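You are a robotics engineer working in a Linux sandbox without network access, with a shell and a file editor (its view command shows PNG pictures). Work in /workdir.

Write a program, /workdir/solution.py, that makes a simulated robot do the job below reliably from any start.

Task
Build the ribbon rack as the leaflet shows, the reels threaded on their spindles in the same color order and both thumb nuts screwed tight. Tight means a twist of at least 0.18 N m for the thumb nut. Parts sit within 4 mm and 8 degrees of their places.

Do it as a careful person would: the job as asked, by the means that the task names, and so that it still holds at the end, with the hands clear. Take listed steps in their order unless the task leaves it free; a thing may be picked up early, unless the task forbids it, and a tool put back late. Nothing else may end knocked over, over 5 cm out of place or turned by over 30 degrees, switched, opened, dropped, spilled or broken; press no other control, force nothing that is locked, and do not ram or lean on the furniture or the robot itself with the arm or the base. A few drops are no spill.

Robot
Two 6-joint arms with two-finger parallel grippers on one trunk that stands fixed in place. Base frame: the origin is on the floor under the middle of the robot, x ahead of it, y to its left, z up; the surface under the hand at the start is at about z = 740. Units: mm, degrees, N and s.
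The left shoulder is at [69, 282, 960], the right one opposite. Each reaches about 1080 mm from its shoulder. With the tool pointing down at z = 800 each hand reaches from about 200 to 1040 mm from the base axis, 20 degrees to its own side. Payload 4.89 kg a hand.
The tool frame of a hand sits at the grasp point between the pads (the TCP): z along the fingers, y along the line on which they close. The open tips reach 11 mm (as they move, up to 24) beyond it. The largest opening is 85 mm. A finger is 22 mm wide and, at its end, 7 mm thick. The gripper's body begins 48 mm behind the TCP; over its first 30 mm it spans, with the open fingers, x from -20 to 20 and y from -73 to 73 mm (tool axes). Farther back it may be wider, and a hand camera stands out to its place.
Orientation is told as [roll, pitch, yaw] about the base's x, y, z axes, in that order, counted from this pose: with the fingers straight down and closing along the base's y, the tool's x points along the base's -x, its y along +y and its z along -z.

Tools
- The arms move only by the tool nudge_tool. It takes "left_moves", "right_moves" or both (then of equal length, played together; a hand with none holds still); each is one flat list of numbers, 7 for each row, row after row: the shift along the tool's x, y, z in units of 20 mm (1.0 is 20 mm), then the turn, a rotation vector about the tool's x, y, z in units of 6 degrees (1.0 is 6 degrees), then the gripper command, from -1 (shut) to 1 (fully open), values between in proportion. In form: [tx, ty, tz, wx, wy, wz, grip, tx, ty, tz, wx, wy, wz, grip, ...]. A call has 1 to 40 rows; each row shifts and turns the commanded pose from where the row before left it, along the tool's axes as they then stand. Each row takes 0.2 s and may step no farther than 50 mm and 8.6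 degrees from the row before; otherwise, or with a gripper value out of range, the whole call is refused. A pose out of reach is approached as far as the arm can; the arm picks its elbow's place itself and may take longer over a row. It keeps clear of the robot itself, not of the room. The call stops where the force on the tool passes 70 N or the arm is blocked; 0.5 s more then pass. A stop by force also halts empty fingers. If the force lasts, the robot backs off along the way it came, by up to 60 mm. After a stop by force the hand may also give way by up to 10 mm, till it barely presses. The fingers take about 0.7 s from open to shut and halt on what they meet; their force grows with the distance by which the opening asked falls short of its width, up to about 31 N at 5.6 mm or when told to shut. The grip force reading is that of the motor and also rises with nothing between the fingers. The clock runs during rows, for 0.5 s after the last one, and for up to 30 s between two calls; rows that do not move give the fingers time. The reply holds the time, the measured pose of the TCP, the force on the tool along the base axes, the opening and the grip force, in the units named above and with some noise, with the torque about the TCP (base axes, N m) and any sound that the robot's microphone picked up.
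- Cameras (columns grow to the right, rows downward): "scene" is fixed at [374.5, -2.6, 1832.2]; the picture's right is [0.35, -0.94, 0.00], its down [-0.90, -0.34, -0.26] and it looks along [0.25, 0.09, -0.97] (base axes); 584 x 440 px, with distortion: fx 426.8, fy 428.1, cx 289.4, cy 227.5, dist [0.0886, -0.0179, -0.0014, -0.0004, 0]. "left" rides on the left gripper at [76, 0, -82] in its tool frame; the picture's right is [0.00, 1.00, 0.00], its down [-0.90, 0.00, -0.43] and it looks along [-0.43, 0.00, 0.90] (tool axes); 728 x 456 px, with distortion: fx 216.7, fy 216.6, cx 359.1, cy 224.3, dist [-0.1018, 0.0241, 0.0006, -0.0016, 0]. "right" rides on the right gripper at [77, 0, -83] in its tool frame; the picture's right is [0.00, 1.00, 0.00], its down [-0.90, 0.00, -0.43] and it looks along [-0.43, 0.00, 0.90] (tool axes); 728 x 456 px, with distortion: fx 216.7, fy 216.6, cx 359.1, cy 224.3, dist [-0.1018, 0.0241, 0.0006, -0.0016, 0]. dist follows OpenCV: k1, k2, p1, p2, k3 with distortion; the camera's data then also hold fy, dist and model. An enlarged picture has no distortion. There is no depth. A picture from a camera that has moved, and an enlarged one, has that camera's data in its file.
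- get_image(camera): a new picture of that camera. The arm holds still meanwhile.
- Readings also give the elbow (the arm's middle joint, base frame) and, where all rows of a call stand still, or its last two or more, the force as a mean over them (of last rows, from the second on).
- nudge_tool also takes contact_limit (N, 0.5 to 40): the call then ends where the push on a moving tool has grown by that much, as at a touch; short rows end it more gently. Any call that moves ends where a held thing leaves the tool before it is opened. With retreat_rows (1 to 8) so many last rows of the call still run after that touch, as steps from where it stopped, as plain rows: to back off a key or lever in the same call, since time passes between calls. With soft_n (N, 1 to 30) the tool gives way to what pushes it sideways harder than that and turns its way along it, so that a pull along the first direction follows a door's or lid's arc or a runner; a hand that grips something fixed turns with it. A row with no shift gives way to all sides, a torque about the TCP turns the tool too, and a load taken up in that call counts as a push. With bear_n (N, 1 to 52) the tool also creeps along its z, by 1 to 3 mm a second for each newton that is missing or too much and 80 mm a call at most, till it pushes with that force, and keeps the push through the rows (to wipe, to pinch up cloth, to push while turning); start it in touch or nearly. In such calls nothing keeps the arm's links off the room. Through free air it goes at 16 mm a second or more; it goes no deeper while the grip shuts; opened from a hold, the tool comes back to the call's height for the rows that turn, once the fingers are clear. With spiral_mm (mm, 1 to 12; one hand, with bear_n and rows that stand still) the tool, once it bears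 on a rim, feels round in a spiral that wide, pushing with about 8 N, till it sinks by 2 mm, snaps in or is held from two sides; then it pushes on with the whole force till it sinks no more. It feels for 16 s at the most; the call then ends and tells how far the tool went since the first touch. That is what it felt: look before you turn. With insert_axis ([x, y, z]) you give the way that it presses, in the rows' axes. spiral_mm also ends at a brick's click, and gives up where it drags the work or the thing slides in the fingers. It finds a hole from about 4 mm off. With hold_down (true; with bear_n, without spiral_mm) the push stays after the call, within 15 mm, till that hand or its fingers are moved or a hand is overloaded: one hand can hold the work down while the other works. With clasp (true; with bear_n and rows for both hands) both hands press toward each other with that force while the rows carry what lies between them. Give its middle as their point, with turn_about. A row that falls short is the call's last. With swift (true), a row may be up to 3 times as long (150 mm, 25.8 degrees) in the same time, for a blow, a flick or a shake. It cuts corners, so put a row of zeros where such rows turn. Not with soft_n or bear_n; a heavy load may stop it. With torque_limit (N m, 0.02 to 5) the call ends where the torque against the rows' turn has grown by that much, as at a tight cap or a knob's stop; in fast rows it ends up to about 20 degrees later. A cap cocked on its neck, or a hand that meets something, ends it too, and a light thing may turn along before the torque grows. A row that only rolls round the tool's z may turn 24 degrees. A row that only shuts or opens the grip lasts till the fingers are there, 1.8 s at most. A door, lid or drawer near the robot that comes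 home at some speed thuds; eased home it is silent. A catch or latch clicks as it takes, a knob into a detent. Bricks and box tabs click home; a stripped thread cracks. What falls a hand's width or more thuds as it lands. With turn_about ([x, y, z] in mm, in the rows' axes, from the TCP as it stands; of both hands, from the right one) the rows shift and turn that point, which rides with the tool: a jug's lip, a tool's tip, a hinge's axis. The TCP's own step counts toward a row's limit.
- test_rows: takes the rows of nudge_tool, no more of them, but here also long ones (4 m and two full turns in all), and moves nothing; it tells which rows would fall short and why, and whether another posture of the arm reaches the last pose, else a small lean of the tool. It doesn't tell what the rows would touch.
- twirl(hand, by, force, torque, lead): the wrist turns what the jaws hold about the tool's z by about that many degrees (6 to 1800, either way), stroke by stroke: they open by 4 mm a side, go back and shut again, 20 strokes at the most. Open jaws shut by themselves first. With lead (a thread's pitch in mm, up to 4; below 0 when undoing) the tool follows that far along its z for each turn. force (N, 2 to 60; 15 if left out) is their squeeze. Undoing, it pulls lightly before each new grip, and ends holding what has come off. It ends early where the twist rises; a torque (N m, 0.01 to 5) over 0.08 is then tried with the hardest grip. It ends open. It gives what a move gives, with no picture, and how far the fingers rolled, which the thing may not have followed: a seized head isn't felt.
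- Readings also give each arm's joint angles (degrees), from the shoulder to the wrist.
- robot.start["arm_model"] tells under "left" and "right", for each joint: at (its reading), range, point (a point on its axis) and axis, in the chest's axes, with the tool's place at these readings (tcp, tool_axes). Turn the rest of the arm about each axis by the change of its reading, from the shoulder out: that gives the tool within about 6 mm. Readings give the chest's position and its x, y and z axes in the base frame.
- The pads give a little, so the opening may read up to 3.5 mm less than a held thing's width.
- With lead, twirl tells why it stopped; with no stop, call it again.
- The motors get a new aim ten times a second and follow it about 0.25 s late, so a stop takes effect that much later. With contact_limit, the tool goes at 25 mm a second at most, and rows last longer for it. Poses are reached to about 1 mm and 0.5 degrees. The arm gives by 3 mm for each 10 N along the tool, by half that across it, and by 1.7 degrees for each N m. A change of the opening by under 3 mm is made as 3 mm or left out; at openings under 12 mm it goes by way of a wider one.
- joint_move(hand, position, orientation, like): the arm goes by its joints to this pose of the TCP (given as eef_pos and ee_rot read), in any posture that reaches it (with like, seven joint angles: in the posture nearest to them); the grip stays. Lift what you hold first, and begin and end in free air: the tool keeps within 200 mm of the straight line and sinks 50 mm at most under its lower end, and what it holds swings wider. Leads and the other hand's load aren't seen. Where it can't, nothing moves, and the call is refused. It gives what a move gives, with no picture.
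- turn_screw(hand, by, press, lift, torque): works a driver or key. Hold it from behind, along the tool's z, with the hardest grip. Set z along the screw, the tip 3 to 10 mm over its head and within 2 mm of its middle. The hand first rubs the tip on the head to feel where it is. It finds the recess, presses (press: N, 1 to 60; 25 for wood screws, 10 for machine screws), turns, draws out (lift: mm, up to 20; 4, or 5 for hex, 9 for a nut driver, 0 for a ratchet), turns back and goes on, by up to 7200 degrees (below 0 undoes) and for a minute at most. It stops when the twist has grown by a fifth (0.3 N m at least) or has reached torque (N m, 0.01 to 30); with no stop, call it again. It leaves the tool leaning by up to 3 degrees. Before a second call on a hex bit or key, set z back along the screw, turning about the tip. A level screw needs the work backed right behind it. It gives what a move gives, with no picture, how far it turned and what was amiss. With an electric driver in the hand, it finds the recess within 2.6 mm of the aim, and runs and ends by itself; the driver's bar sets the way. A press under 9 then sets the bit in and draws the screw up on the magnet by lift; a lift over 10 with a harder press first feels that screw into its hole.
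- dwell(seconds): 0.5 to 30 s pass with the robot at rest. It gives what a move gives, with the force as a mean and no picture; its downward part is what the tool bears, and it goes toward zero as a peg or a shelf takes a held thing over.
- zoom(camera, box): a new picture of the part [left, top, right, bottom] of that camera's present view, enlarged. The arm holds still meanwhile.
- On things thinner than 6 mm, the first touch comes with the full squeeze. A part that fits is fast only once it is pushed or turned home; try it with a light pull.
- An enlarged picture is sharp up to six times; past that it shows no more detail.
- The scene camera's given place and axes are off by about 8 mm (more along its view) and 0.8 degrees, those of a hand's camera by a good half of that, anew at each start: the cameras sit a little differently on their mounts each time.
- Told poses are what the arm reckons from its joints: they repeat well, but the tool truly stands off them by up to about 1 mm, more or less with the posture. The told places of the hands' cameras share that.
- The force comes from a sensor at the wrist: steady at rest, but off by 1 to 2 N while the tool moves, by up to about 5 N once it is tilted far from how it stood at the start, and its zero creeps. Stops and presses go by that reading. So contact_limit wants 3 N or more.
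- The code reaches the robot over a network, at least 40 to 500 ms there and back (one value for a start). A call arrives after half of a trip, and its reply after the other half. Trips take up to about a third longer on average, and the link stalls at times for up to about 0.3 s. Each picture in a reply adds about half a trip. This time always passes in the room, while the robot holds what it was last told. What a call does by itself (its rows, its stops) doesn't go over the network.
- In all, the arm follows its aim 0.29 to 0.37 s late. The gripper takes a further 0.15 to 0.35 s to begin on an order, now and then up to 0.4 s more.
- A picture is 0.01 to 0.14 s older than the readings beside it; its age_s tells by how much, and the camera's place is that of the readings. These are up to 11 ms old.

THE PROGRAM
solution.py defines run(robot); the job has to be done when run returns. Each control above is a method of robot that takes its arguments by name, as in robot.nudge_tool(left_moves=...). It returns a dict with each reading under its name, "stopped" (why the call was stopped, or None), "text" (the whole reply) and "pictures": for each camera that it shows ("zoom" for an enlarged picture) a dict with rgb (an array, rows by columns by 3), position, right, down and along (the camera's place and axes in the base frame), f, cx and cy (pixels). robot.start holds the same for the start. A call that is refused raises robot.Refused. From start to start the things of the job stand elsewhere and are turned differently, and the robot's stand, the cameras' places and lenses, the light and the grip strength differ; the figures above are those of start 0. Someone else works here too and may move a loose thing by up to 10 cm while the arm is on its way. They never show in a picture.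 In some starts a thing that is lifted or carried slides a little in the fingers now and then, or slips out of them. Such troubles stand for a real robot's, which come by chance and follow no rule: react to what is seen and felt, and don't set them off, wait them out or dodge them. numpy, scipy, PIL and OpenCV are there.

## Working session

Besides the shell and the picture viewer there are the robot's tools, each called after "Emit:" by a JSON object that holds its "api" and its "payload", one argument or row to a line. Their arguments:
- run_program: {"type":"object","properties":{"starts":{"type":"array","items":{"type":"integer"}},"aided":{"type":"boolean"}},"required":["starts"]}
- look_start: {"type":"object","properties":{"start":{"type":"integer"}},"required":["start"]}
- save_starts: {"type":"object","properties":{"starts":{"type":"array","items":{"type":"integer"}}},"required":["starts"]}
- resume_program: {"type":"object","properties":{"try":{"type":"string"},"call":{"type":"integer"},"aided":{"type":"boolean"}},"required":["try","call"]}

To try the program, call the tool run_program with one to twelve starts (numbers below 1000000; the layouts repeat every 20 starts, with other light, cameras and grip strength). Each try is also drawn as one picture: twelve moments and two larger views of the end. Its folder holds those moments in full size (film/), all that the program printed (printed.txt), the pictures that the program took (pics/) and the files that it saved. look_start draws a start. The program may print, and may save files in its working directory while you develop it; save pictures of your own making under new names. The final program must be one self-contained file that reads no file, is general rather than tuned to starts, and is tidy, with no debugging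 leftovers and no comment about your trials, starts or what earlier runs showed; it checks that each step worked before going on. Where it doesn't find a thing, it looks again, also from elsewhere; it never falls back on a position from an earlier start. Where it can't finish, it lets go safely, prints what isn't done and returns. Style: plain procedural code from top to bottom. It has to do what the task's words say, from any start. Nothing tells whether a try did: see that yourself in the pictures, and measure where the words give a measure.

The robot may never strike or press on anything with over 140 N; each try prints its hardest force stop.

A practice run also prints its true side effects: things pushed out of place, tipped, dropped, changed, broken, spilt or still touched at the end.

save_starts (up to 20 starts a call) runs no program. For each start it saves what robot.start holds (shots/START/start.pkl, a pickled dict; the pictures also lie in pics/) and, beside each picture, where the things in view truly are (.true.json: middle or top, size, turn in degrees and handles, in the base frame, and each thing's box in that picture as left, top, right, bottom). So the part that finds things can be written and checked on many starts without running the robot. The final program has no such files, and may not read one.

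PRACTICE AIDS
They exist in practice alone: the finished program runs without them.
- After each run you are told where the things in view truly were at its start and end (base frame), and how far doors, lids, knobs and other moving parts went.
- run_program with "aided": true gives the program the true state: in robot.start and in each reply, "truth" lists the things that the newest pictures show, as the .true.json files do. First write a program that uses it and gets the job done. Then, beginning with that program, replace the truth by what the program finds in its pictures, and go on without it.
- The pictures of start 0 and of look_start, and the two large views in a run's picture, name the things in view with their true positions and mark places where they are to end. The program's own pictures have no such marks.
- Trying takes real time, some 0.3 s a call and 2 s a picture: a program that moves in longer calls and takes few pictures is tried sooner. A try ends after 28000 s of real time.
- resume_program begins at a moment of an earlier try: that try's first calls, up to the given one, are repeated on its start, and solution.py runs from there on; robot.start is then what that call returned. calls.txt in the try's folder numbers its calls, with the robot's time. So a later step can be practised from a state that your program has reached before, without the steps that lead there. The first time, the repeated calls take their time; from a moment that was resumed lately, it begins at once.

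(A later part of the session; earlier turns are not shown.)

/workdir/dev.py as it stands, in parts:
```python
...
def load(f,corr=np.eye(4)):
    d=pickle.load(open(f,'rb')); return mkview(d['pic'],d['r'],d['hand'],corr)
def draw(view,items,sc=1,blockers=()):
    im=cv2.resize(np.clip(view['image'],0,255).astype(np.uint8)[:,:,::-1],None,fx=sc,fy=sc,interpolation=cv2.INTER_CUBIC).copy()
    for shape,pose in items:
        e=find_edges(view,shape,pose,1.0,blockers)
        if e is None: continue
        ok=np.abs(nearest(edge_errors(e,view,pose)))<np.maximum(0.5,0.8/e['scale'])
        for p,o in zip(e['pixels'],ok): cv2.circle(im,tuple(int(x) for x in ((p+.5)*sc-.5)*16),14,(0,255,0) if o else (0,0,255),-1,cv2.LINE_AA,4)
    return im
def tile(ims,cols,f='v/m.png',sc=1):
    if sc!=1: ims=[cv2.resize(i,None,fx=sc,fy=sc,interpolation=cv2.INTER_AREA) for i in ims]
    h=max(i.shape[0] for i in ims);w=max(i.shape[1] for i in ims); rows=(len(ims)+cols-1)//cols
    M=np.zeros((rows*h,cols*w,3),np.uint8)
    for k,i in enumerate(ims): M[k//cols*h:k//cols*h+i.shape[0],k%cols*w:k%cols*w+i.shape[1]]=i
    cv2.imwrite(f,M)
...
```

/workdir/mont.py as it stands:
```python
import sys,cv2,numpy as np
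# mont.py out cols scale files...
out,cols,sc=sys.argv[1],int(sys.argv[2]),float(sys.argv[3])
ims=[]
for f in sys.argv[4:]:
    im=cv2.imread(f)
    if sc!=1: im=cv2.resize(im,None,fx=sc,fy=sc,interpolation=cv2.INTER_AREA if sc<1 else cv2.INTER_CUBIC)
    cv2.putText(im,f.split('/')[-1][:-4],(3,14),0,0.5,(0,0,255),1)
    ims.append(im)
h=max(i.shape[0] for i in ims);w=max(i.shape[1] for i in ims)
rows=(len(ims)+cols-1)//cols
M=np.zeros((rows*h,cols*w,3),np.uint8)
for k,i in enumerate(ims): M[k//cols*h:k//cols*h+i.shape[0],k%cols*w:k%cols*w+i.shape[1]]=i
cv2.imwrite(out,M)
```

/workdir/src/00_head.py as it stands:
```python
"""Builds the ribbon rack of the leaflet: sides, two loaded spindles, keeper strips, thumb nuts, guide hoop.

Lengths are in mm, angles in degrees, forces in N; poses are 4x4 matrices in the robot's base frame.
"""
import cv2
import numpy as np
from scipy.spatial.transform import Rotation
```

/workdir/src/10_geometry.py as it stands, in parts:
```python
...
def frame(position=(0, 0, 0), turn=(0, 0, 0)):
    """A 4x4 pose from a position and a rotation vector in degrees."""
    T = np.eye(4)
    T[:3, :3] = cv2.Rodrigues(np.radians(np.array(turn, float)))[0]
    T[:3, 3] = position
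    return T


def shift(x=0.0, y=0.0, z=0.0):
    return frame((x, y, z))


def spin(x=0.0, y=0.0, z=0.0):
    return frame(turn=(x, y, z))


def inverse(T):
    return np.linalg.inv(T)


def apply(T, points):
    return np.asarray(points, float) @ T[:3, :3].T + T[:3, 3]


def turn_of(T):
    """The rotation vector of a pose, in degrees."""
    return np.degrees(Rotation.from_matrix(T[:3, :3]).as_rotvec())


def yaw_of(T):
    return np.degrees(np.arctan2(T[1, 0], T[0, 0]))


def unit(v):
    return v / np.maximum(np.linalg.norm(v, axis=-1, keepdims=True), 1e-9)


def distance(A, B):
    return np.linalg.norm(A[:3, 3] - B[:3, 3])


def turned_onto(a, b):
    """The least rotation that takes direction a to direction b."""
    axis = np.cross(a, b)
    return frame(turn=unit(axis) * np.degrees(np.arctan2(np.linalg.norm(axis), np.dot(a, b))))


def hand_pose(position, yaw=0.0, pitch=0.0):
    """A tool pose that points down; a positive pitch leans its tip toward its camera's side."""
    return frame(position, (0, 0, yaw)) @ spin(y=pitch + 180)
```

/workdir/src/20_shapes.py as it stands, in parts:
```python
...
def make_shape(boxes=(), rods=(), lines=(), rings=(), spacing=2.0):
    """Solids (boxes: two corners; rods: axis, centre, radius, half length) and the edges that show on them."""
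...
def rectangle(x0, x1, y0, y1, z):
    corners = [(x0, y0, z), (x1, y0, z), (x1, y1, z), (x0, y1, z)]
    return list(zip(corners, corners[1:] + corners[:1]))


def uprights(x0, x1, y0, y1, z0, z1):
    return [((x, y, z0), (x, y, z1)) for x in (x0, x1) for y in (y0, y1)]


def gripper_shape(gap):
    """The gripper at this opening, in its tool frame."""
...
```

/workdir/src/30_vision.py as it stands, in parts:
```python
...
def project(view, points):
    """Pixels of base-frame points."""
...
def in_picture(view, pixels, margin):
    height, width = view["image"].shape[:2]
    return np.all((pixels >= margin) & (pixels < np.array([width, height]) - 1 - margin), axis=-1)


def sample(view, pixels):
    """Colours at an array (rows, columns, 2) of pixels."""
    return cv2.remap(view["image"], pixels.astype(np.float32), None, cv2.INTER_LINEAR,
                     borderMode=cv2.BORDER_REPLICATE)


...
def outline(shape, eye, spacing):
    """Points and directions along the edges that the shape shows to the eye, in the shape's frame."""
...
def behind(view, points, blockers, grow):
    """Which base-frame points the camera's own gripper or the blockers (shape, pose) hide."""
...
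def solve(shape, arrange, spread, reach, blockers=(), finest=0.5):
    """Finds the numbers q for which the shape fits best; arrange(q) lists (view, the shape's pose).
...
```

```bash
cd /workdir; cat > t_cal.py <<'E'
from dev import *
import time
def base(p):
    L,W,sx0,sx1,sy0,sy1,hx,hy,hr=p
    return make_shape([((-L,-W,-22),(L,W,0))],lines=rectangle(-L,L,-W,W,0)+rectangle(sx0,sx1,sy0,sy1,0)+rectangle(sx0,sx1,-sy0,-sy1,0),rings=[(2,(hx,s*hy,0),hr) for s in(-1,1)],spacing=4)
p=np.array([87.5,98,-45.1,72.1,60.5,77.5,-72.5,48,3.6]); B=base(p)
M0=frame((76.7,0,-83.1),(-20.02,-19.94,88.38))
T0=shift(735,0,770)
for mode in ('cam','tool'):
 for h in ('right','left'):
  vs=[load(f) for f in sorted(glob.glob('runs/005_start11/*_calz.pkl'))]; vs=[v for v in vs if v['hand']==h]
  if mode=='tool':
      for v in vs: v['pose']=v['tool']@M0
  q0=np.zeros(10)
  def arr(q): 
      q=q+q0
      C=frame(q[:3],q[3:6]); P=T0@frame(q[6:9],(0,0,q[9]))
      return [(v,v['pose']@inverse(v['pose']@C)@P) for v in vs]
  t=time.time()
  for reach in (12,4,2):
      q,s=solve(B,arr,[4,4,4,.5,.5,.5,3,3,3,1],reach,finest=.5 if reach<3 else 1); q0=q0+q
  print(mode,h,q0,s,time.time()-t)
  out=[];ims=[]
  for v,A in arr(np.zeros(10)):
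      P,s=fit([v],B,A,[2,2,2,0,0,1],2); out.append(np.r_[(inverse(A)@P)[:3,3],turn_of(inverse(A)@P)[2],s]); ims.append(draw(v,[(B,P)]))
  print(np.array(out).T)
  if mode=='cam' and h=='right': tile([ims[i] for i in (0,1,6,7)],2)
E
python3 t_cal.py
```

```text
cam right [ 2.19 -3.34 -9.05  0.14  0.02  0.31  0.43  0.17 -0.23 -0.18] 0.9710144927536232 0.587357759475708
[[-0.15 -0.07  0.18 -0.15  0.21 -0.15  0.08  0.17  0.  ]
 [-0.02  0.05 -0.   -0.07 -0.08  0.1   0.04  0.05 -0.08]
 [ 0.09  0.05  0.12  0.17  0.14 -0.21  0.01  0.11 -0.08]
 [-0.03  0.02  0.    0.    0.05 -0.03 -0.01  0.    0.02]
 [ 0.99  0.96  0.95  0.99  0.97  0.98  0.99  0.95  0.98]]
cam left [ 1.46  2.13 -0.08 -0.42 -0.12 -0.    0.85 -0.13  0.48  0.02] 0.9715578539107951 0.5284111499786377
[[-0.09 -0.04  0.23  0.07 -0.04  0.    0.05 -0.04  0.  ]
 [-0.04 -0.04  0.04 -0.12  0.05 -0.05  0.12  0.03 -0.1 ]
 [-0.12 -0.    0.09  0.23 -0.1  -0.11  0.03  0.2   0.11]
 [-0.01  0.    0.01  0.02  0.01 -0.01 -0.02 -0.02  0.02]
 [ 0.97  0.95  0.95  0.99  0.99  1.    0.98  0.94  0.99]]
tool right [ 1.74 -4.36 -8.87  0.01  0.06  0.21 -0.01 -0.29 -0.59 -0.09] 0.9568438003220612 0.5609936714172363
[[-0.36  0.22 -0.12 -0.19  0.24 -0.08  0.19  0.09  0.01]
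 [ 0.02 -0.2  -0.01 -0.09  0.03  0.13  0.    0.03 -0.01]
 [ 0.1   0.27  0.24  0.01  0.27 -0.01 -0.05  0.37 -0.12]
 [ 0.01  0.03  0.01  0.04 -0.02 -0.03  0.01 -0.01  0.03]
 [ 0.99  0.95  0.94  0.98  0.98  0.99  0.98  0.95  0.98]]
tool left [ 1.56  1.76  1.27 -0.38 -0.19  0.25  0.45 -0.48 -1.06 -0.25] 0.9191984486102133 0.6731307506561279
[[-0.06  0.22 -0.05  0.68 -0.06 -0.09  0.71 -0.05  0.23]
 [ 0.46 -0.06  0.01  0.58 -0.25  0.05 -0.02  0.04 -0.02]
 [-0.12 -0.19  0.05 -0.92 -0.15  0.04  0.09  0.28 -0.23]
 [ 0.01 -0.05  0.01 -0.    0.02 -0.    0.01 -0.02  0.04]
 [ 0.97  0.95  0.94  0.85  0.97  1.    0.98  0.94  0.99]]
```

View /workdir/v/m.png

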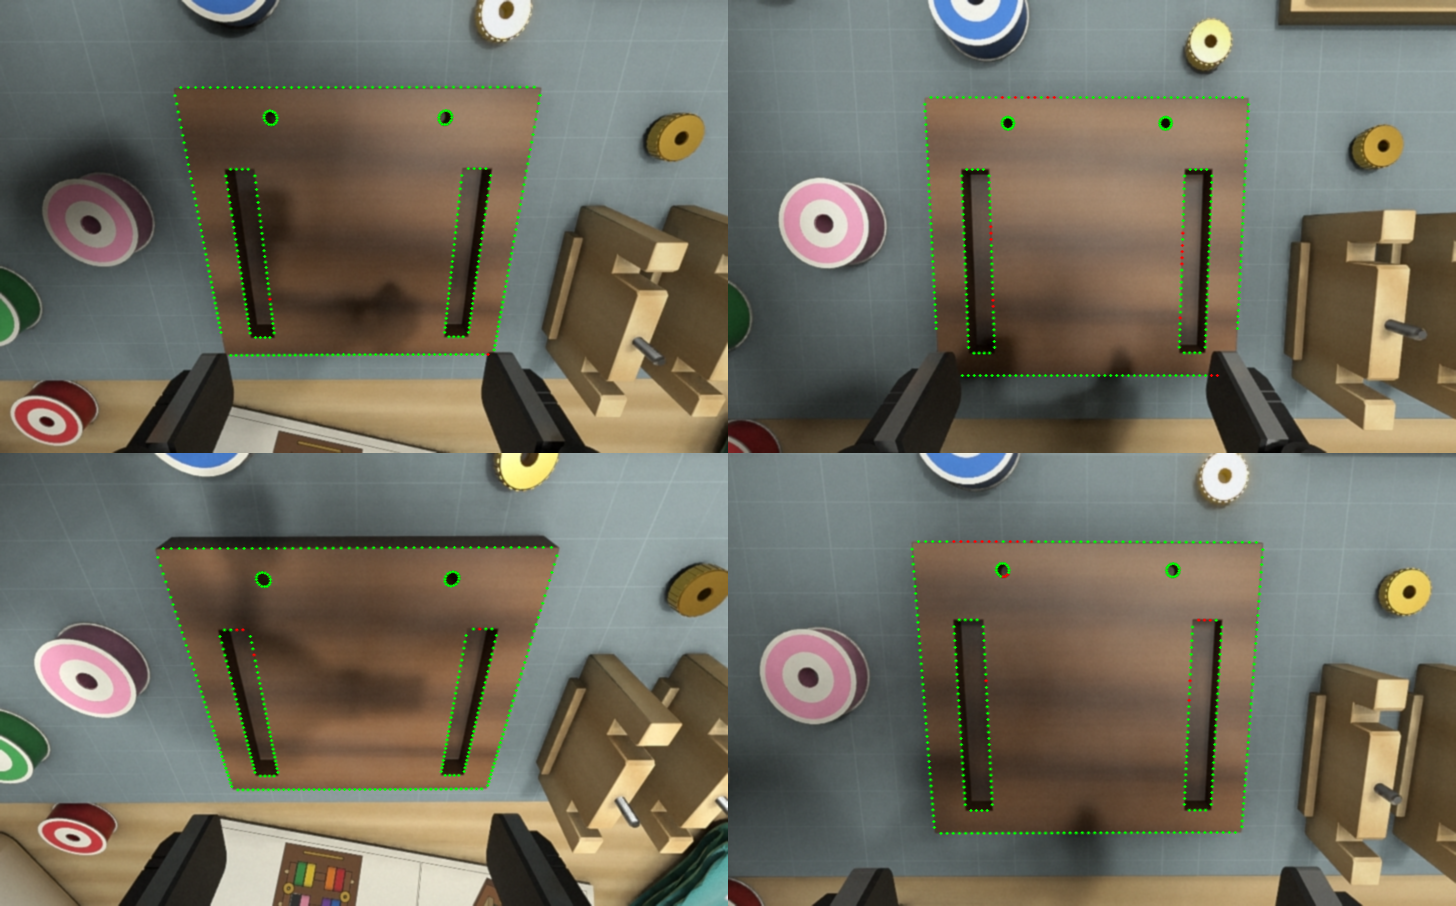

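```bash
cd /workdir; cat >> dev.py <<'E'
def six(q): return frame(q[:3],q[3:6])
C11={'left':six([1.46,2.13,-0.08,-0.42,-0.12,0]),'right':six([2.19,-3.34,-9.05,0.14,0.02,0.31])}
def ortho(view,origin,u,v,w,h,res=0.15,grid=10):
    a=(np.arange(int(w/res))*res-w/2); b=(np.arange(int(h/res))*res-h/2)
    P=np.array(origin,float)+a[None,:,None]*np.array(u)+b[:,None,None]*np.array(v)
    im=np.clip(sample(view,project(view,P)),0,255).astype(np.uint8)[:,:,::-1].copy()
    for x in np.arange(-200,200,grid):
        i=int(round((x+w/2)/res)); j=int(round((x+h/2)/res))
        if 0<=i<im.shape[1]: im[::4,i]=(0,255,0); cv2.putText(im,str(x),(i+1,10),0,0.35,(0,0,255),1)
        if 0<=j<im.shape[0]: im[j,::4]=(0,255,0); cv2.putText(im,str(x),(0,j-1),0,0.35,(0,0,255),1)
    return im
E
cat > t1.py <<'E'
from dev import *
L=lambda n,h='left': load(glob.glob(f'runs/004_start11/{n:03d}_*.pkl')[0],C11[h])
ims=[ortho(L(5),[775.6,223,798],[1,0,0],[0,0,-1],130,104),
ortho(L(7),[567,345,758],[0,1,0],[0,0,-1],130,40),
ortho(L(2),[765.6,336,765],[1,0,0],[0,1,0],190,30,0.22),
ortho(L(8),[585.6,185,778],[0,1,0],[0,0,-1],130,60),
ortho(L(11,'right'),[590,-65,770],[1,0,0],[0,1,0],70,70),
ortho(L(9),[585.6,185,764],[0,1,0],[1,0,0],130,30)]
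a=np.zeros((1160,1740,3),np.uint8)
for im,(x,y) in zip(ims,[(0,0),(870,0),(870,280),(870,430),(0,694),(870,850)]): a[y:y+im.shape[0],x:x+im.shape[1]]=im
cv2.imwrite('v/m.png',a)
E
python3 t1.py
```

```text
(no output)
```

View /workdir/v/m.png

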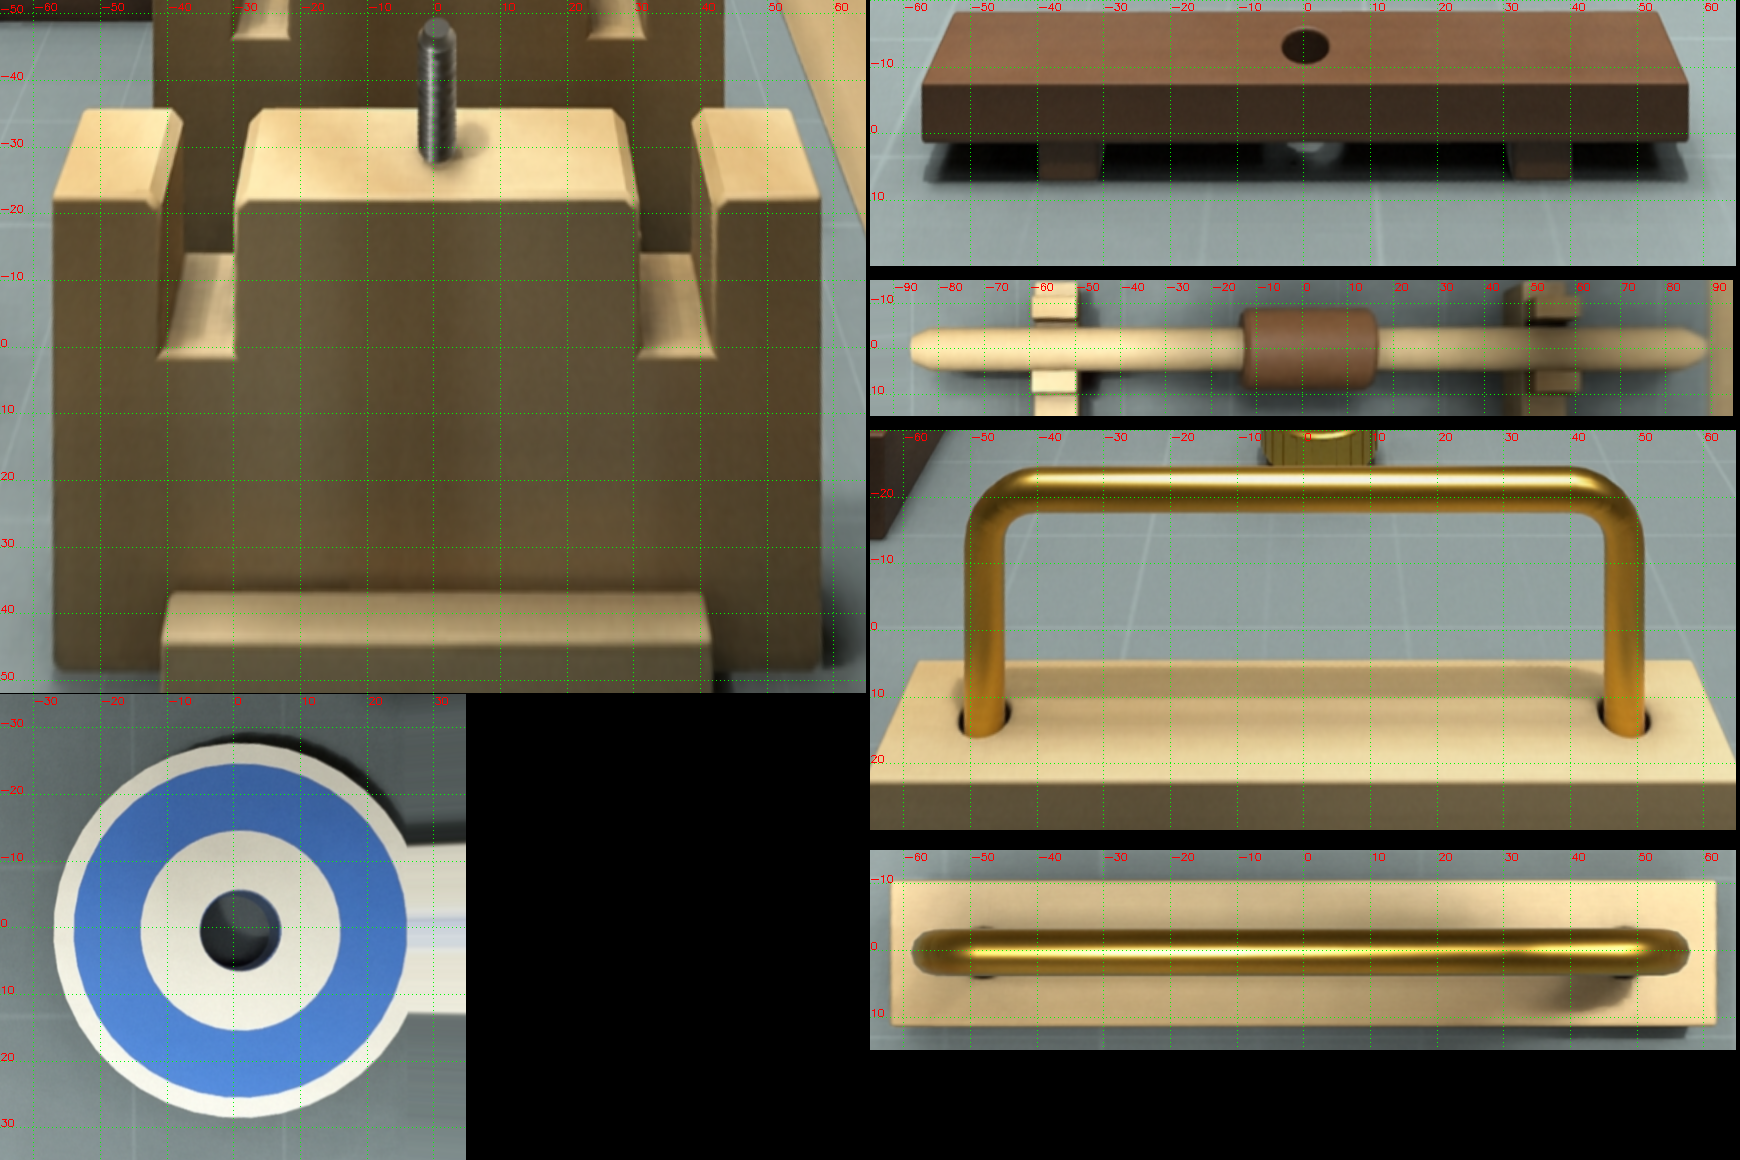

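```bash
cd /workdir; cat >> src/20_shapes.py <<'E'


def side_shape():
    """A slotted side; the origin is on its top, under the stud."""
    boxes = [((-57.5, -8, -72), (57.5, 8, -24))]
    lines = rectangle(-57.5, 57.5, -8, 8, -72) + uprights(-57.5, 57.5, -8, 8, -71, 0)
    for x0, x1 in ((-57.5, -41.3), (-30.3, 30.3), (41.3, 57.5)):
        boxes.append(((x0, -8, -25), (x1, 8, 0)))
        lines += rectangle(x0 + 0.5 * (x0 > -50), x1 - 0.5 * (x1 < 50), -8, 8, 0)
    lines += uprights(-41.3, -30.3, -8, 8, -24, -2) + uprights(30.3, 41.3, -8, 8, -24, -2)
    return make_shape(boxes, [(2, (0, 0, 9), 2.9, 9)], lines, spacing=2.5)


def keeper_shape():
    """A keeper strip with its two feet; the origin is on its top, in the hole."""
    boxes = [((-57.5, -8, -8), (57.5, 8, 0))]
    lines = rectangle(-57.5, 57.5, -8, 8, 0) + rectangle(-57.5, 57.5, -8, 8, -8)
    lines += uprights(-57.5, 57.5, -8, 8, -8, 0)
    for x0, x1 in ((-40.5, -31), (31, 40.5)):
        boxes.append(((x0, -7, -16), (x1, 7, -7)))
        lines += rectangle(x0, x1, -7, 7, -16) + uprights(x0, x1, -7, 7, -16, -8)
    return make_shape(boxes, lines=lines, rings=[(2, (0, 0, 0), 3.6), (2, (0, 0, -8), 3.6)])


def spindle_shape():
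    """A spindle along x, with its collar in the middle and its tapered ends."""
    rods = [(0, (0, 0, 0), 4.9, 78), (0, (0, 0, 0), 9, 14.5)]
    rings = [(0, (s * 14.8, 0, 0), 8.6) for s in (-1, 1)] + [(0, (s * 86.3, 0, 0), 2.5) for s in (-1, 1)]
    return make_shape(rods=rods, rings=rings)


def hoop_shape():
    """The guide hoop; the origin is in the middle of its bar, which runs along x."""
    return make_shape(rods=[(0, (0, 0, 0), 3, 40), (2, (-48, 0, -29), 3, 20), (2, (48, 0, -29), 3, 20)])


def reel_shape():
    """A reel; the origin is in the middle of one face."""
    rings = [(2, (0, 0, z), radius) for z in (0, -22) for radius in (6, 15, 25, 28)]
    return make_shape(rods=[(2, (0, 0, -11), 27.2, 11)], rings=rings, spacing=3.0)


def nut_shape():
    """A thumb nut; the origin is in the middle of one face."""
    rings = [(2, (0, 0, z), radius) for z in (0, -10) for radius in (3, 12.8)]
    return make_shape(rods=[(2, (0, 0, -5), 12.9, 5)], rings=rings, spacing=1.2)


def base_shape():
    """The base; the origin is in the middle of its top, and the hoop's holes lie toward -x."""
    lines = rectangle(-87.5, 87.5, -98, 98, 0)
    for s in (-1, 1):
        lines += rectangle(-45.1, 72.1, s * 60.5, s * 77.5, 0)
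    return make_shape([((-87.5, -98, -22), (87.5, 98, 0))], lines=lines,
                      rings=[(2, (-72.5, s * 48, 0), 3.6) for s in (-1, 1)], spacing=4.0)


SHAPES = {"base": base_shape(), "side": side_shape(), "spindle": spindle_shape(), "reel": reel_shape(),
          "keeper": keeper_shape(), "nut": nut_shape(), "hoop": hoop_shape()}
E
cat > src/35_search.py <<'E'


# ---------------------------------------------------------------- searching a picture for a shape

GRID = 1.25


def plan_view(view, height, centre, size):
    """The picture laid flat on the level plane at this height; returns its edges and its corner's place."""
    count = 4 * int(size / GRID / 2)
    corner = np.array([centre[0] - count * GRID / 2, centre[1] - count * GRID / 2, height])
    rows, columns = np.mgrid[:count, :count]
    points = corner + GRID * np.stack([columns, rows, 0 * rows], -1)
    pixels = project(view, points)
    coarse = points[::4, ::4].reshape(-1, 3)
    clear = ~behind(view, coarse, (), 3.0) & (apply(inverse(view["pose"]), coarse)[:, 2] > 20)
    clear = np.kron(clear.reshape(count // 4, -1), np.ones((4, 4))) * in_picture(view, pixels, 2)
    flat = np.log(sample(view, pixels) + 25)
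    slope = cv2.Sobel(flat, -1, 1, 0, scale=1 / 8) + 1j * cv2.Sobel(flat, -1, 0, 1, scale=1 / 8)
    doubled = (slope ** 2).sum(2)
    edges = doubled / (np.abs(doubled) + 0.035 ** 2) * clear
    return [part.astype(np.float32) for part in (edges.real, edges.imag)], corner


def search(view, shape, stance, height, centre, size, yaws):
    """The best places (score, pose) for the shape, standing as stance has it with its top at this height."""
    edges, corner = plan_view(view, height, centre, size)
    points, directions = outline(shape, apply(inverse(stance), (0.01, 0.02, 3000)), 1.0)
    points, directions = apply(stance, points), directions @ stance[:3, :3].T
    level = (np.abs(points[:, 2]) < 1.5) & (np.abs(directions[:, 2]) < 0.5)
    points, directions = points[level] @ [1, 1j, 0] / GRID, directions[level] @ [1, 1j, 0]
    half = int(np.abs(points).max()) + 2
    scores = []
    for yaw in yaws:
        turn = np.exp(1j * np.radians(yaw))
        stencil = np.zeros((2 * half + 1, 2 * half + 1), complex)
        cells = np.rint(points * turn) + half * (1 + 1j)
        np.add.at(stencil, (cells.imag.astype(int), cells.real.astype(int)), -(directions * turn) ** 2 / len(points))
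        scores.append(sum(cv2.filter2D(field, -1, part.astype(np.float32), borderType=cv2.BORDER_CONSTANT)
                          for field, part in zip(edges, (stencil.real, stencil.imag))))
    best, which = np.max(scores, 0), np.argmax(scores, 0)
    rows, columns = np.nonzero((best == cv2.dilate(best, np.ones((17, 17)))) & (best > 0.25))
    order = np.argsort(-best[rows, columns])[:12]
    return [(best[r, c], frame(corner + GRID * np.array([c, r, 0]), (0, 0, yaws[which[r, c]])) @ stance)
            for r, c in zip(rows[order], columns[order])]


def colour_at(view, pose, points):
    """The median colour at these points of a thing, or None if they are out of sight."""
    points = apply(pose, points)
    pixels = project(view, points)
    seen = in_picture(view, pixels, 1) & ~behind(view, points, (), 1.0)
    return np.median(sample(view, pixels[seen][None])[0], 0) if seen.any() else None


def circle(radius, z=0.0):
    angle = np.linspace(0, 2 * np.pi, 36, endpoint=False)
    return np.stack([radius * np.cos(angle), radius * np.sin(angle), z + 0 * angle], 1)
E
cat > src/40_motion.py <<'E'


# ---------------------------------------------------------------- the robot

HANDS = ("left", "right")
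OTHER = {"left": "right", "right": "left"}
SIGN = {"left": 1, "right": -1}
world = {}


class Setback(Exception):
    """A step went wrong and can be tried again."""


def command(name, **arguments):
    """Calls one of the robot's controls and keeps its readings."""
    try:
        reply = getattr(world["robot"], name)(**arguments)
    except world["robot"].Refused as refusal:
        raise Setback(f"{name} was refused: {refusal}")
    if "left_eef_pos" in reply:
        world["reading"] = reply
    return reply


def read_pose(hand):
    pose = frame(world["reading"][hand + "_eef_pos"])
    pose[:3, :3] = Rotation.from_euler("xyz", world["reading"][hand + "_ee_rot"], degrees=True).as_matrix()
    return pose @ spin(y=180)


def read_gap(hand):
    return world["reading"][hand + "_finger_gap"]


def arm_state(hand, pose):
    """For a tool pose: the arm's heading, how far it stretches, the tool's lean and its roll from that heading."""
    wrist = apply(pose, (0, 0, -242)) - world["shoulder"][hand]
    heading = np.arctan2(wrist[1], wrist[0]) + SIGN[hand] * np.arcsin(min(1, 134 / np.hypot(*wrist[:2])))
    normal = np.array([-np.sin(heading), np.cos(heading), 0])
    forearm_end = wrist - 100 * unit(np.cross(pose[:3, 2], normal))
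    stretch = np.linalg.norm(forearm_end - normal * (forearm_end @ normal))
    lean = turned_onto((0, 0, -1), pose[:3, 2])
    roll = (yaw_of(inverse(lean) @ pose @ spin(y=180)) - np.degrees(heading) + 180) % 360 - 180
    return np.degrees(heading), stretch, turn_of(lean), roll


def reachable(hand, *poses):
    states = [arm_state(hand, pose) for pose in poses]
    return all(230 < stretch < 808 and abs(roll) < 160 for heading, stretch, lean, roll in states)


def between(hand, start, end, step, turn, ease):
    """Poses along a straight line; the wrist rolls the way round that its joint allows."""
    (heading0, _, lean0, roll0), (heading1, _, lean1, roll1) = arm_state(hand, start), arm_state(hand, end)
    yaw0, yaw1 = heading0 + roll0, heading1 + roll1
    count = max(distance(start, end) / step, np.hypot(yaw1 - yaw0, np.linalg.norm(lean1 - lean0)) / turn, 1)
    ramp = 2 if ease else 0
    count = int(np.ceil(count - 1e-6)) + ramp
    speeds = np.minimum(np.minimum(np.arange(count), np.arange(count)[::-1]) + 1, ramp + 1)
    return [frame((1 - k) * start[:3, 3] + k * end[:3, 3], (1 - k) * lean0 + k * lean1)
            @ hand_pose((0, 0, 0), (1 - k) * yaw0 + k * yaw1) for k in np.cumsum(speeds) / speeds.sum()]


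def play(hand, poses, **options):
    """Sends the hand through these poses, one a row. Returns why it was stopped, or None."""
    for first in range(0, len(poses), 40):
        rows = []
        for pose in poses[first:first + 40]:
            step = inverse(world["aim"][hand]) @ pose
            rows += [*step[:3, 3] / 20, *turn_of(step) / 6, world["opening"][hand] / 42.5 - 1]
            world["aim"][hand] = pose
        stopped = command("nudge_tool", **{hand + "_moves": [float(x) for x in rows]}, **options)["stopped"]
        lag = inverse(world["aim"][hand]) @ read_pose(hand)
        if stopped or np.linalg.norm(lag[:3, 3]) > 5 or np.linalg.norm(turn_of(lag)) > 2:
            world["aim"][hand] = read_pose(hand)
            return stopped or "it fell short"
    return None


def move(hand, *waypoints, step=45.0, turn=8.2):
    """Moves through free air by way of these poses."""
    poses = [world["aim"][hand]]
    for waypoint in waypoints:
        poses += between(hand, poses[-1], waypoint, step, turn, ease=True)
    stopped = play(hand, poses[1:] + poses[-1:])
    if stopped:
        raise Setback(f"the {hand} hand did not get there: {stopped}")


def at_height(pose, z):
    return shift(z=z - pose[2, 3]) @ pose


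def travel(hand, goal, height, **speed):
    """Moves up to this height at least, across, and down to the goal."""
    start = world["aim"][hand]
    waypoints = [at_height(start, height)] if start[2, 3] < height - 1 else []
    waypoints += [at_height(goal, height)] if goal[2, 3] < height - 1 else []
    move(hand, *waypoints, goal, **speed)


def set_opening(hand, opening):
    world["opening"][hand] = float(np.clip(opening, 0, 85))
    play(hand, [world["aim"][hand]])


# ---------------------------------------------------------------- the hands' cameras

def take_picture(hand, box=None):
    """A view from the hand's camera, enlarged to the box if there is one."""
    if box is None:
        picture = command("get_image", camera=hand)["pictures"][hand]
    else:
        picture = command("zoom", camera=hand, box=[int(x) for x in box])["pictures"]["zoom"]
    return make_view(hand, picture)


def make_view(hand, picture):
    """A picture with its camera's calibrated pose, and the tool's pose as the camera's place tells it."""
    told = frame(picture["position"])
    told[:3, :3] = Rotation.from_matrix(np.stack([picture[k] for k in ("right", "down", "along")], 1)).as_matrix()
    mounts = world["mounts"][hand]
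    mounts.append(inverse(read_pose(hand)) @ told)
    world["mount"][hand] = frame(np.median([m[:3, 3] for m in mounts], 0), np.median([turn_of(m) for m in mounts], 0))
    tool = told @ inverse(world["mount"][hand])
    return {"image": cv2.GaussianBlur(picture["rgb"].astype(np.float32), (0, 0), 0.7),
            "pose": told @ world["correction"][hand], "tool": tool, "hand": hand,
            "f": picture["f"], "fy": picture.get("fy", picture["f"]), "cx": picture["cx"], "cy": picture["cy"],
            "dist": picture.get("dist", np.zeros(5)), "blockers": [(gripper_shape(read_gap(hand)), tool)]}


def close_up(hand, points, margin):
    """An enlarged view that shows these base-frame points and a margin (mm) around them."""
    lens = dict(world["lens"][hand], pose=read_pose(hand) @ world["mount"][hand] @ world["correction"][hand])
    height, width = lens["image"].shape[:2]
    around = (np.reshape(points, (-1, 1, 3)) + margin * np.vstack([np.eye(3), -np.eye(3)])).reshape(-1, 3)
    pixels = np.clip(project(lens, around), 0, (width, height))
    half = np.array([width, height]) * np.clip((np.ptp(pixels, axis=0) / (width, height)).max(), 1 / 6, 0.8) / 2
    middle = np.clip((pixels.min(0) + pixels.max(0)) / 2, half, (width, height) - half)
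    return take_picture(hand, [*(middle - half), *(middle + half)])


def looking_at(point, away, yaw=0.0, pitch=0.0, slant=10.0):
    """The tool pose from which the camera sees the point from that far, at a slant from the tool's direction."""
    turned = hand_pose((0, 0, 0), yaw, pitch)
    sight = np.array([-np.sin(np.radians(slant)), 0, np.cos(np.radians(slant))])
    return frame(point) @ turned @ inverse(frame(world["mount"]["left"][:3, 3] + away * sight))


def begin(robot):
    world.clear()
    start = robot.start
    world.update(robot=robot, reading=start, mount={}, mounts={hand: [] for hand in HANDS},
                 correction={hand: np.eye(4) for hand in HANDS})
    world["aim"] = {hand: read_pose(hand) for hand in HANDS}
    world["opening"] = {hand: 85.0 for hand in HANDS}
    world["shoulder"] = {hand: np.add(start["chest position"], start["arm_model"][hand]["point"][0]) for hand in HANDS}
    world["lens"] = {hand: make_view(hand, start["pictures"][hand]) for hand in HANDS}
E
cat > t2.py <<'E'
from dev import *
import json,time,types
for s in range(20):
    d=pickle.load(open(f'shots/{s}/start.pkl','rb')); begin(types.SimpleNamespace(start=d))
    b=[t for t in json.load(open(f'shots/{s}/pics/000_scene.true.json'))['things'] if t['name']=='rack base'][0]['centre']
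    out=[]
    for h in HANDS:
        v=world['lens'][h]; t=time.time()
        c=search(v,SHAPES['base'],np.eye(4),770,v['tool'][:2,3]+[80,0],400,np.arange(-30,31,2))
        out.append(' '.join(f'{sc:.2f}:{np.hypot(*(P[:2,3]-b[:2])):.0f}' for sc,P in c[:3])+f' {time.time()-t:.1f}s')
    print(s,out)
E
python3 t2.py
```

```text
0 ['0.73:12 0.47:30 0.45:30 1.3s', '0.67:6 0.40:25 0.39:17 1.0s']
1 ['0.86:2 0.53:16 0.52:22 1.1s', '0.51:2 0.44:19 0.36:158 1.0s']
2 ['0.60:2 0.40:17 0.39:28 1.2s', '0.57:11 0.37:10 0.31:31 1.2s']
3 ['0.60:11 0.37:25 0.36:17 1.2s', ' 1.1s']
4 ['0.90:8 0.52:26 0.51:12 1.2s', '0.53:9 0.46:12 0.33:150 1.1s']
5 ['0.68:3 0.38:21 0.37:17 1.2s', '0.75:6 0.56:23 0.45:16 1.0s']
6 ['0.89:1 0.56:18 0.52:20 1.2s', '0.68:4 0.58:21 0.41:40 1.2s']
7 ['0.66:7 0.39:13 0.38:26 1.3s', '0.59:12 0.38:7 0.32:30 1.1s']
8 ['0.60:5 0.36:15 0.35:23 1.2s', '0.69:12 0.38:8 0.29:147 1.1s']
9 ['0.83:3 0.52:19 0.49:19 1.2s', '0.36:149 0.32:152 0.32:130 1.1s']
10 ['0.72:7 0.43:19 0.43:19 1.3s', '0.76:8 0.59:21 0.44:20 1.1s']
11 ['0.65:4 0.39:19 0.36:20 1.2s', '0.55:9 0.35:11 0.30:27 1.1s']
12 ['0.77:1 0.47:19 0.46:19 1.1s', '0.66:6 0.51:19 0.43:37 1.0s']
13 ['0.88:3 0.54:22 0.53:16 1.2s', '0.52:14 0.36:31 0.36:459 1.1s']
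14 ['0.79:7 0.47:25 0.44:14 1.2s', '0.48:8 0.43:19 0.33:155 1.1s']
15 ['0.88:4 0.53:22 0.53:17 1.2s', '0.52:4 0.49:20 0.34:40 1.1s']
16 ['0.84:11 0.49:29 0.47:32 1.1s', '0.42:25 0.35:162 0.31:165 1.1s']
17 ['0.69:8 0.41:26 0.41:25 1.2s', '0.70:8 0.42:16 0.41:23 1.2s']
18 ['0.85:8 0.51:11 0.51:26 1.3s', '0.77:8 0.45:14 0.44:26 1.2s']
19 ['0.83:7 0.47:28 0.45:25 1.2s', '0.50:1 0.45:18 0.35:156 1.1s']
```

```bash
cd /workdir; df -h . | tail -1; cat > src/50_survey.py <<'E'


# ---------------------------------------------------------------- finding the things

def viewpoint(hand, point, away, yaw=0.0, pitch=0.0, slant=10.0):
    """A pose to look at the point from; it leans toward the shoulder as far as the arm's reach asks."""
    pose = looking_at(point, away, yaw, pitch, slant)
    outward = unit((np.asarray(point) - world["shoulder"][hand]) * [1, 1, 0])
    for lean in range(0, 50, 4):
        leaned = frame(point, lean * np.cross(outward, (0, 0, 1))) @ inverse(frame(point)) @ pose
        if reachable(hand, leaned):
            return leaned
    raise Setback(f"the {hand} hand cannot look at {np.round(point)}")


def park(hand):
    """Takes the hand out of the other one's way."""
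    goal = hand_pose((430, SIGN[hand] * 480, world["mat"] + 240))
    if distance(world["aim"][hand], goal) > 5:
        travel(hand, goal, world["mat"] + 170)


def spot_base():
    """The rough pose of the base, from the first pictures or else from new ones."""
    views = list(world["lens"].values())
    for place in (None, (650, 100), (650, -150), (500, 0), (800, 0), (650, 350), (650, -400)):
        if place:
            hand = "left" if place[1] >= 0 else "right"
            park(OTHER[hand])
            travel(hand, viewpoint(hand, (*place, world["mat"]), 400), world["mat"] + 240)
            views = [take_picture(hand)]
        yaws = np.arange(-180, 180, 2) if place else np.arange(-20, 21, 2)
        found = [hit for view in views for hit in search(
            view, SHAPES["base"], np.eye(4), world["mat"] + 22, view["tool"][:2, 3] + (80, 0), 400, yaws)]
        score, pose = max(found, key=lambda hit: hit[0], default=(0, None))
        if score > (0.5 if place else 0.58):
            return pose
    raise Setback("the base is nowhere to be seen")


def calibrate(hand, base):
    """Finds how the hand's camera truly sits, from views of the base. Returns the base's pose."""
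    shape = SHAPES["base"]
    corners = [a for a, b in shape["lines"][:4]]
    world["correction"][hand] = np.eye(4)
    views, seen = [], []
    for away, yaw, pitch in ((330, 0, 8), (230, 0, -22), (240, -80, 20), (225, 0, 12), (240, 80, 20), (235, 80, -15)):
        travel(hand, viewpoint(hand, base[:3, 3], away, SIGN[hand] * yaw, pitch), base[2, 3] + 120)
        view = close_up(hand, apply(base, corners), 20)
        hits = search(view, shape, np.eye(4), base[2, 3], base[:2, 3], 180, yaw_of(base) + np.arange(-4, 5))
        if hits:
            pose, share = fit([view], shape, hits[0][1], (4, 4, 8, 0.5, 0.5, 1), 8)
            pose, share = fit([view], shape, pose, (2, 2, 2, 0.5, 0.5, 0.5), 3)
            if share > 0.7:
                views.append(view)
                seen.append(pose)
    if len(views) < 5:
        raise Setback(f"the {hand} camera did not see the base well")

    def arrange(q):
        pose = base @ frame(q[6:9], (0, 0, q[9]))
        return [(view, view["pose"] @ inverse(view["pose"] @ frame(q[:3], q[3:6])) @ pose) for view in views]

    def misfit(q):
        return np.ravel([apply(pose, corners) - apply(fitted, corners) for (_, pose), fitted in zip(arrange(q), seen)])

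    rough = least_squares(misfit, np.zeros(10)).x
    fine, share = solve(shape, lambda q: arrange(rough + q), [2, 2, 3, 0.4, 0.4, 0.4, 2, 2, 2, 0.5], 3)
    if share < 0.8:
        raise Setback(f"the views of the {hand} camera do not agree")
    q = rough + fine
    world["correction"][hand] = frame(q[:3], q[3:6])
    return base @ frame(q[6:9], (0, 0, q[9]))
E
sed -i 's/^from scipy.spatial.transform import Rotation/from scipy.optimize import least_squares, linear_sum_assignment\nfrom scipy.spatial.transform import Rotation/' src/00_head.py
cat > src/dbg.py <<'E'

# ======== debug wrappers (development only)
import pickle, sys, time, traceback
np.set_printoptions(precision=2,suppress=True,linewidth=200)
LOG=open('log.txt','w'); META=[]; NC=[0]; T0=time.time()
def log(*a):
    print(f"[{NC[0]} {world.get('reading',{}).get('t',0):.0f}s]",*a,file=LOG); LOG.flush()
def P6(T): return np.r_[T[:3,3],turn_of(T)]
_command=command
def command(name,**k):
    NC[0]+=1
    r=_command(name,**k)
    if name not in('zoom','get_image'):
        extra=[l for l in r['text'].split('\n') if not l.startswith(('t:','left_','right_','chest','left joints','right joints'))]
        h=k.get('hand') or ('left' if 'left_moves' in k else 'right')
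        opts={a:b for a,b in k.items() if not a.endswith('_moves')}
        if (extra or r.get('stopped') or opts) and h+'_eef_pos' in r: log('  call',name,h,opts,r[h+'_eef_pos'],'F',r[h+'_ft_force'],'M',r[h+'_moment'],'gap',r[h+'_finger_gap'],'|',' / '.join(extra))
    return r
_make_view=make_view
def make_view(hand,picture):
    v=_make_view(hand,picture); v['n']=NC[0]
    META.append(('view',NC[0],{k:x for k,x in v.items() if k not in('image','blockers')},read_gap(hand)))
    return v
_fit=fit
def fit(views,shape,pose,*a,**k):
    P,s=_fit(views,shape,pose,*a,**k)
    name=[n for n,x in SHAPES.items() if x is shape]
    META.append(('fit',[v['n'] for v in views],name[0] if name else shape,pose,P,s,a))
    return P,s
_run=run
def run(robot):
    try: _run(robot)
    except Exception:
        log(traceback.format_exc()); print(traceback.format_exc()[-600:])
    finally:
        log('real time',time.time()-T0)
        pickle.dump(META,open('meta.pkl','wb'))
        pickle.dump({k:v for k,v in world.items() if k not in('robot','lens','reading')},open('world.pkl','wb'))
E
cat > build.sh <<'E'
#!/bin/bash
# build.sh [main file]: development build with debug wrappers
cd /workdir; cat src/[0-8]*.py ${1:-src/90_run.py} src/dbg.py > solution.py; python3 -m py_compile solution.py
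E
chmod +x build.sh
cat > src/x_gather.py <<'E'
def run(robot):
    begin(robot); world['mat']=748.
    base=spot_base()
    for hand in ('right','left'):
        park(OTHER[hand])
        base=calibrate(hand,base); log('cal',hand,P6(world['correction'][hand]),P6(base))
        for dx,dy in ([(-35,-10),(-35,-220),(-35,-430),(130,-430),(130,-220)] if hand=='right' else [(-35,200),(-35,400)]):
            travel(hand,viewpoint(hand,base[:3,3]+(dx,dy,-22),330,0,10),900)
            take_picture(hand); log('survey',hand,dx,dy)
        if hand=='right':
            travel(hand,viewpoint(hand,base[:3,3]+(200,0,30),330,0,-10,25),900)
            close_up(hand,base[:3,3]+(220,0,50),120); log('leaflet')
E
./build.sh src/x_gather.py
cat >> dev.py <<'E'
def rundir(n): return glob.glob(f'/workdir/runs/{n:03d}_*')[0]
def getview(d,n,_c={}):
    if d not in _c: _c[d]=pickle.load(open(d+'/meta.pkl','rb'))
    m=[x for x in _c[d] if x[0]=='view' and x[1]==n][0]; v=dict(m[2])
    f=[f for f in glob.glob(f'{d}/pics/{n:03d}_*.png') if f.endswith(('zoom.png',v['hand']+'.png'))][0]
    v['image']=cv2.GaussianBlur(cv2.imread(f)[:,:,::-1].astype(np.float32),(0,0),0.7); v['blockers']=[(gripper_shape(m[3]),v['tool'])]; v['gap']=m[3]
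    return v
E
```

```text
/dev/vda        252G  1.6G   80G   2% /
```

Emit:
{"api": "run_program", "payload": {
  "starts": [3,12]
}}

```text
start 3: the program ran to its end; ended at 74 s after 42 calls; force stops 0; side effects: none; picture: runs/006_start3/film.png
truly, at the start (base frame, mm): rack base middle [785.0, -100.0, 759.0], turned -90.0 degrees; slotted side middle [825.0, 55.0, 793.0], turned -90.0 degrees; keeper strip middle [563.0, 238.0, 748.0], turned 8.0 degrees; slotted side middle [825.0, 115.0, 793.0], turned -90.0 degrees; keeper strip middle [720.0, 94.0, 756.0], turned -154.0 degrees; spindle middle [815.0, 236.0, 765.0], turned 90.0 degrees; ribbon reel middle [973.0, -362.0, 751.0], turned -146.0 degrees; ribbon reel middle [616.0, -70.0, 759.0], turned -24.0 degrees; ribbon reel middle [749.0, -371.0, 759.0], turned 31.0 degrees; ribbon reel middle [871.0, -251.0, 759.0], turned 104.0 degrees; spindle middle [815.0, 286.0, 765.0], turned 90.0 degrees; ribbon reel middle [574.0, -407.0, 757.0], turned -71.0 degrees; ribbon reel middle [670.0, -523.0, 759.0], turned 122.0 degrees; ribbon reel middle [746.0, -244.0, 759.0], turned 12.0 degrees; ribbon reel middle [799.0, -539.0, 757.0], turned 101.0 degrees; guide hoop middle [635.0, 85.0, 774.0], turned -90.0 degrees
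truly, at the end (base frame, mm): rack base middle [785.0, -100.0, 759.0], turned -90.0 degrees; slotted side middle [825.0, 55.0, 793.0], turned -90.0 degrees; keeper strip middle [563.0, 238.0, 748.0], turned 8.0 degrees; slotted side middle [825.0, 115.0, 793.0], turned -90.0 degrees; keeper strip middle [720.0, 94.0, 756.0], turned -154.0 degrees; spindle middle [815.0, 236.0, 765.0], turned 90.0 degrees; ribbon reel middle [973.0, -362.0, 751.0], turned -146.0 degrees; ribbon reel middle [616.0, -70.0, 759.0], turned -24.0 degrees; ribbon reel middle [749.0, -371.0, 759.0], turned 31.0 degrees; ribbon reel middle [871.0, -251.0, 759.0], turned 104.0 degrees; spindle middle [815.0, 286.0, 765.0], turned 90.0 degrees; ribbon reel middle [574.0, -407.0, 757.0], turned -71.0 degrees; ribbon reel middle [670.0, -523.0, 759.0], turned 122.0 degrees; ribbon reel middle [746.0, -244.0, 759.0], turned 12.0 degrees; ribbon reel middle [799.0, -539.0, 757.0], turned 101.0 degrees; guide hoop middle [635.0, 85.0, 774.0], turned -90.0 degrees

start 12: the program ran to its end; ended at 72 s after 42 calls; force stops 0; side effects: none; picture: runs/006_start12/film.png
truly, at the start (base frame, mm): rack base middle [685.0, 50.0, 759.0], turned -90.0 degrees; slotted side middle [725.0, 205.0, 793.0], turned -90.0 degrees; keeper strip middle [479.0, 362.0, 752.0], turned 16.0 degrees; slotted side middle [725.0, 265.0, 793.0], turned -90.0 degrees; keeper strip middle [498.0, 201.0, 756.0], turned -167.0 degrees; spindle middle [715.0, 386.0, 765.0], turned 90.0 degrees; ribbon reel middle [821.0, -227.0, 758.0], turned -103.0 degrees; ribbon reel middle [492.0, -50.0, 759.0], turned -125.0 degrees; ribbon reel middle [595.0, -384.0, 758.0], turned -159.0 degrees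; ribbon reel middle [729.0, -107.0, 759.0], turned -177.0 degrees; spindle middle [715.0, 436.0, 765.0], turned 90.0 degrees; ribbon reel middle [510.0, -216.0, 759.0], turned 26.0 degrees; ribbon reel middle [749.0, -353.0, 759.0], turned -139.0 degrees; ribbon reel middle [650.0, -102.0, 759.0], turned 170.0 degrees; ribbon reel middle [661.0, -246.0, 759.0], turned 75.0 degrees; guide hoop middle [535.0, 235.0, 774.0], turned -90.0 degrees
truly, at the end (base frame, mm): rack base middle [685.0, 50.0, 759.0], turned -90.0 degrees; slotted side middle [725.0, 205.0, 793.0], turned -90.0 degrees; keeper strip middle [479.0, 362.0, 752.0], turned 16.0 degrees; slotted side middle [725.0, 265.0, 793.0], turned -90.0 degrees; keeper strip middle [498.0, 201.0, 756.0], turned -167.0 degrees; spindle middle [715.0, 386.0, 765.0], turned 90.0 degrees; ribbon reel middle [821.0, -227.0, 758.0], turned -103.0 degrees; ribbon reel middle [492.0, -50.0, 759.0], turned -125.0 degrees; ribbon reel middle [595.0, -384.0, 758.0], turned -159.0 degrees; ribbon reel middle [729.0, -107.0, 759.0], turned -177.0 degrees; spindle middle [715.0, 436.0, 765.0], turned 90.0 degrees; ribbon reel middle [510.0, -216.0, 759.0], turned 26.0 degrees; ribbon reel middle [749.0, -353.0, 759.0], turned -139.0 degrees; ribbon reel middle [650.0, -102.0, 759.0], turned 170.0 degrees; ribbon reel middle [661.0, -246.0, 759.0], turned 75.0 degrees; guide hoop middle [535.0, 235.0, 774.0], turned -90.0 degrees
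```

```bash
cd /workdir; cat runs/00[67]*/log.txt | cut -c1-200
```

```text
[13 24s] cal right [ 1.62  1.98 10.89 -0.06  0.42 -0.42] [684.94  49.22 768.79   0.     0.     0.58]
[15 28s] survey right -35 -10
[17 31s] survey right -35 -220
[19 33s] survey right -35 -430
[21 35s] survey right 130 -430
[23 38s] survey right 130 -220
[25 40s] leaflet
[38 65s] cal left [-3.96  0.05  0.17  0.23  0.37 -1.23] [684.32  49.2  769.66   0.     0.     0.37]
[40 69s] survey left -35 200
[42 72s] survey left -35 400
[42 72s] real time 40.35634112358093
[13 26s] cal right [ 1.34 -1.22 -3.95 -0.31 -0.07  0.66] [785.72 -99.04 769.73   0.     0.     0.12]
[15 30s] survey right -35 -10
[17 32s] survey right -35 -220
[19 35s] survey right -35 -430
[21 37s] survey right 130 -430
[23 39s] survey right 130 -220
[25 42s] leaflet
[38 67s] cal left [ 5.13  4.81  3.56 -0.38 -0.13  0.  ] [785.81 -99.4  769.87   0.     0.    -0.11]
[40 71s] survey left -35 200
[42 73s] survey left -35 400
[42 73s] real time 40.00719499588013
```

```bash
cd /workdir; python3 mont.py v/m.png 3 0.85 runs/006_start3/pics/{015,019,021,025,040,042}*.png runs/006_start12/pics/{019,025,042}*.png
```

```text
[ WARN:0@0.009] global loadsave.cpp:275 findDecoder imread_('runs/006_start3/pics/015*.png'): can't open/read file: check file path/integrity
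Traceback (most recent call last):
  File "/workdir/mont.py", line 7, in <module>
    if sc!=1: im=cv2.resize(im,None,fx=sc,fy=sc,interpolation=cv2.INTER_AREA if sc<1 else cv2.INTER_CUBIC)
                 ~~~~~~~~~~^^^^^^^^^^^^^^^^^^^^^^^^^^^^^^^^^^^^^^^^^^^^^^^^^^^^^^^^^^^^^^^^^^^^^^^^^^^^^^^
cv2.error: OpenCV(4.12.0) /io/opencv/modules/imgproc/src/resize.cpp:4208: error: (-215:Assertion failed) !ssize.empty() in function 'resize'
```

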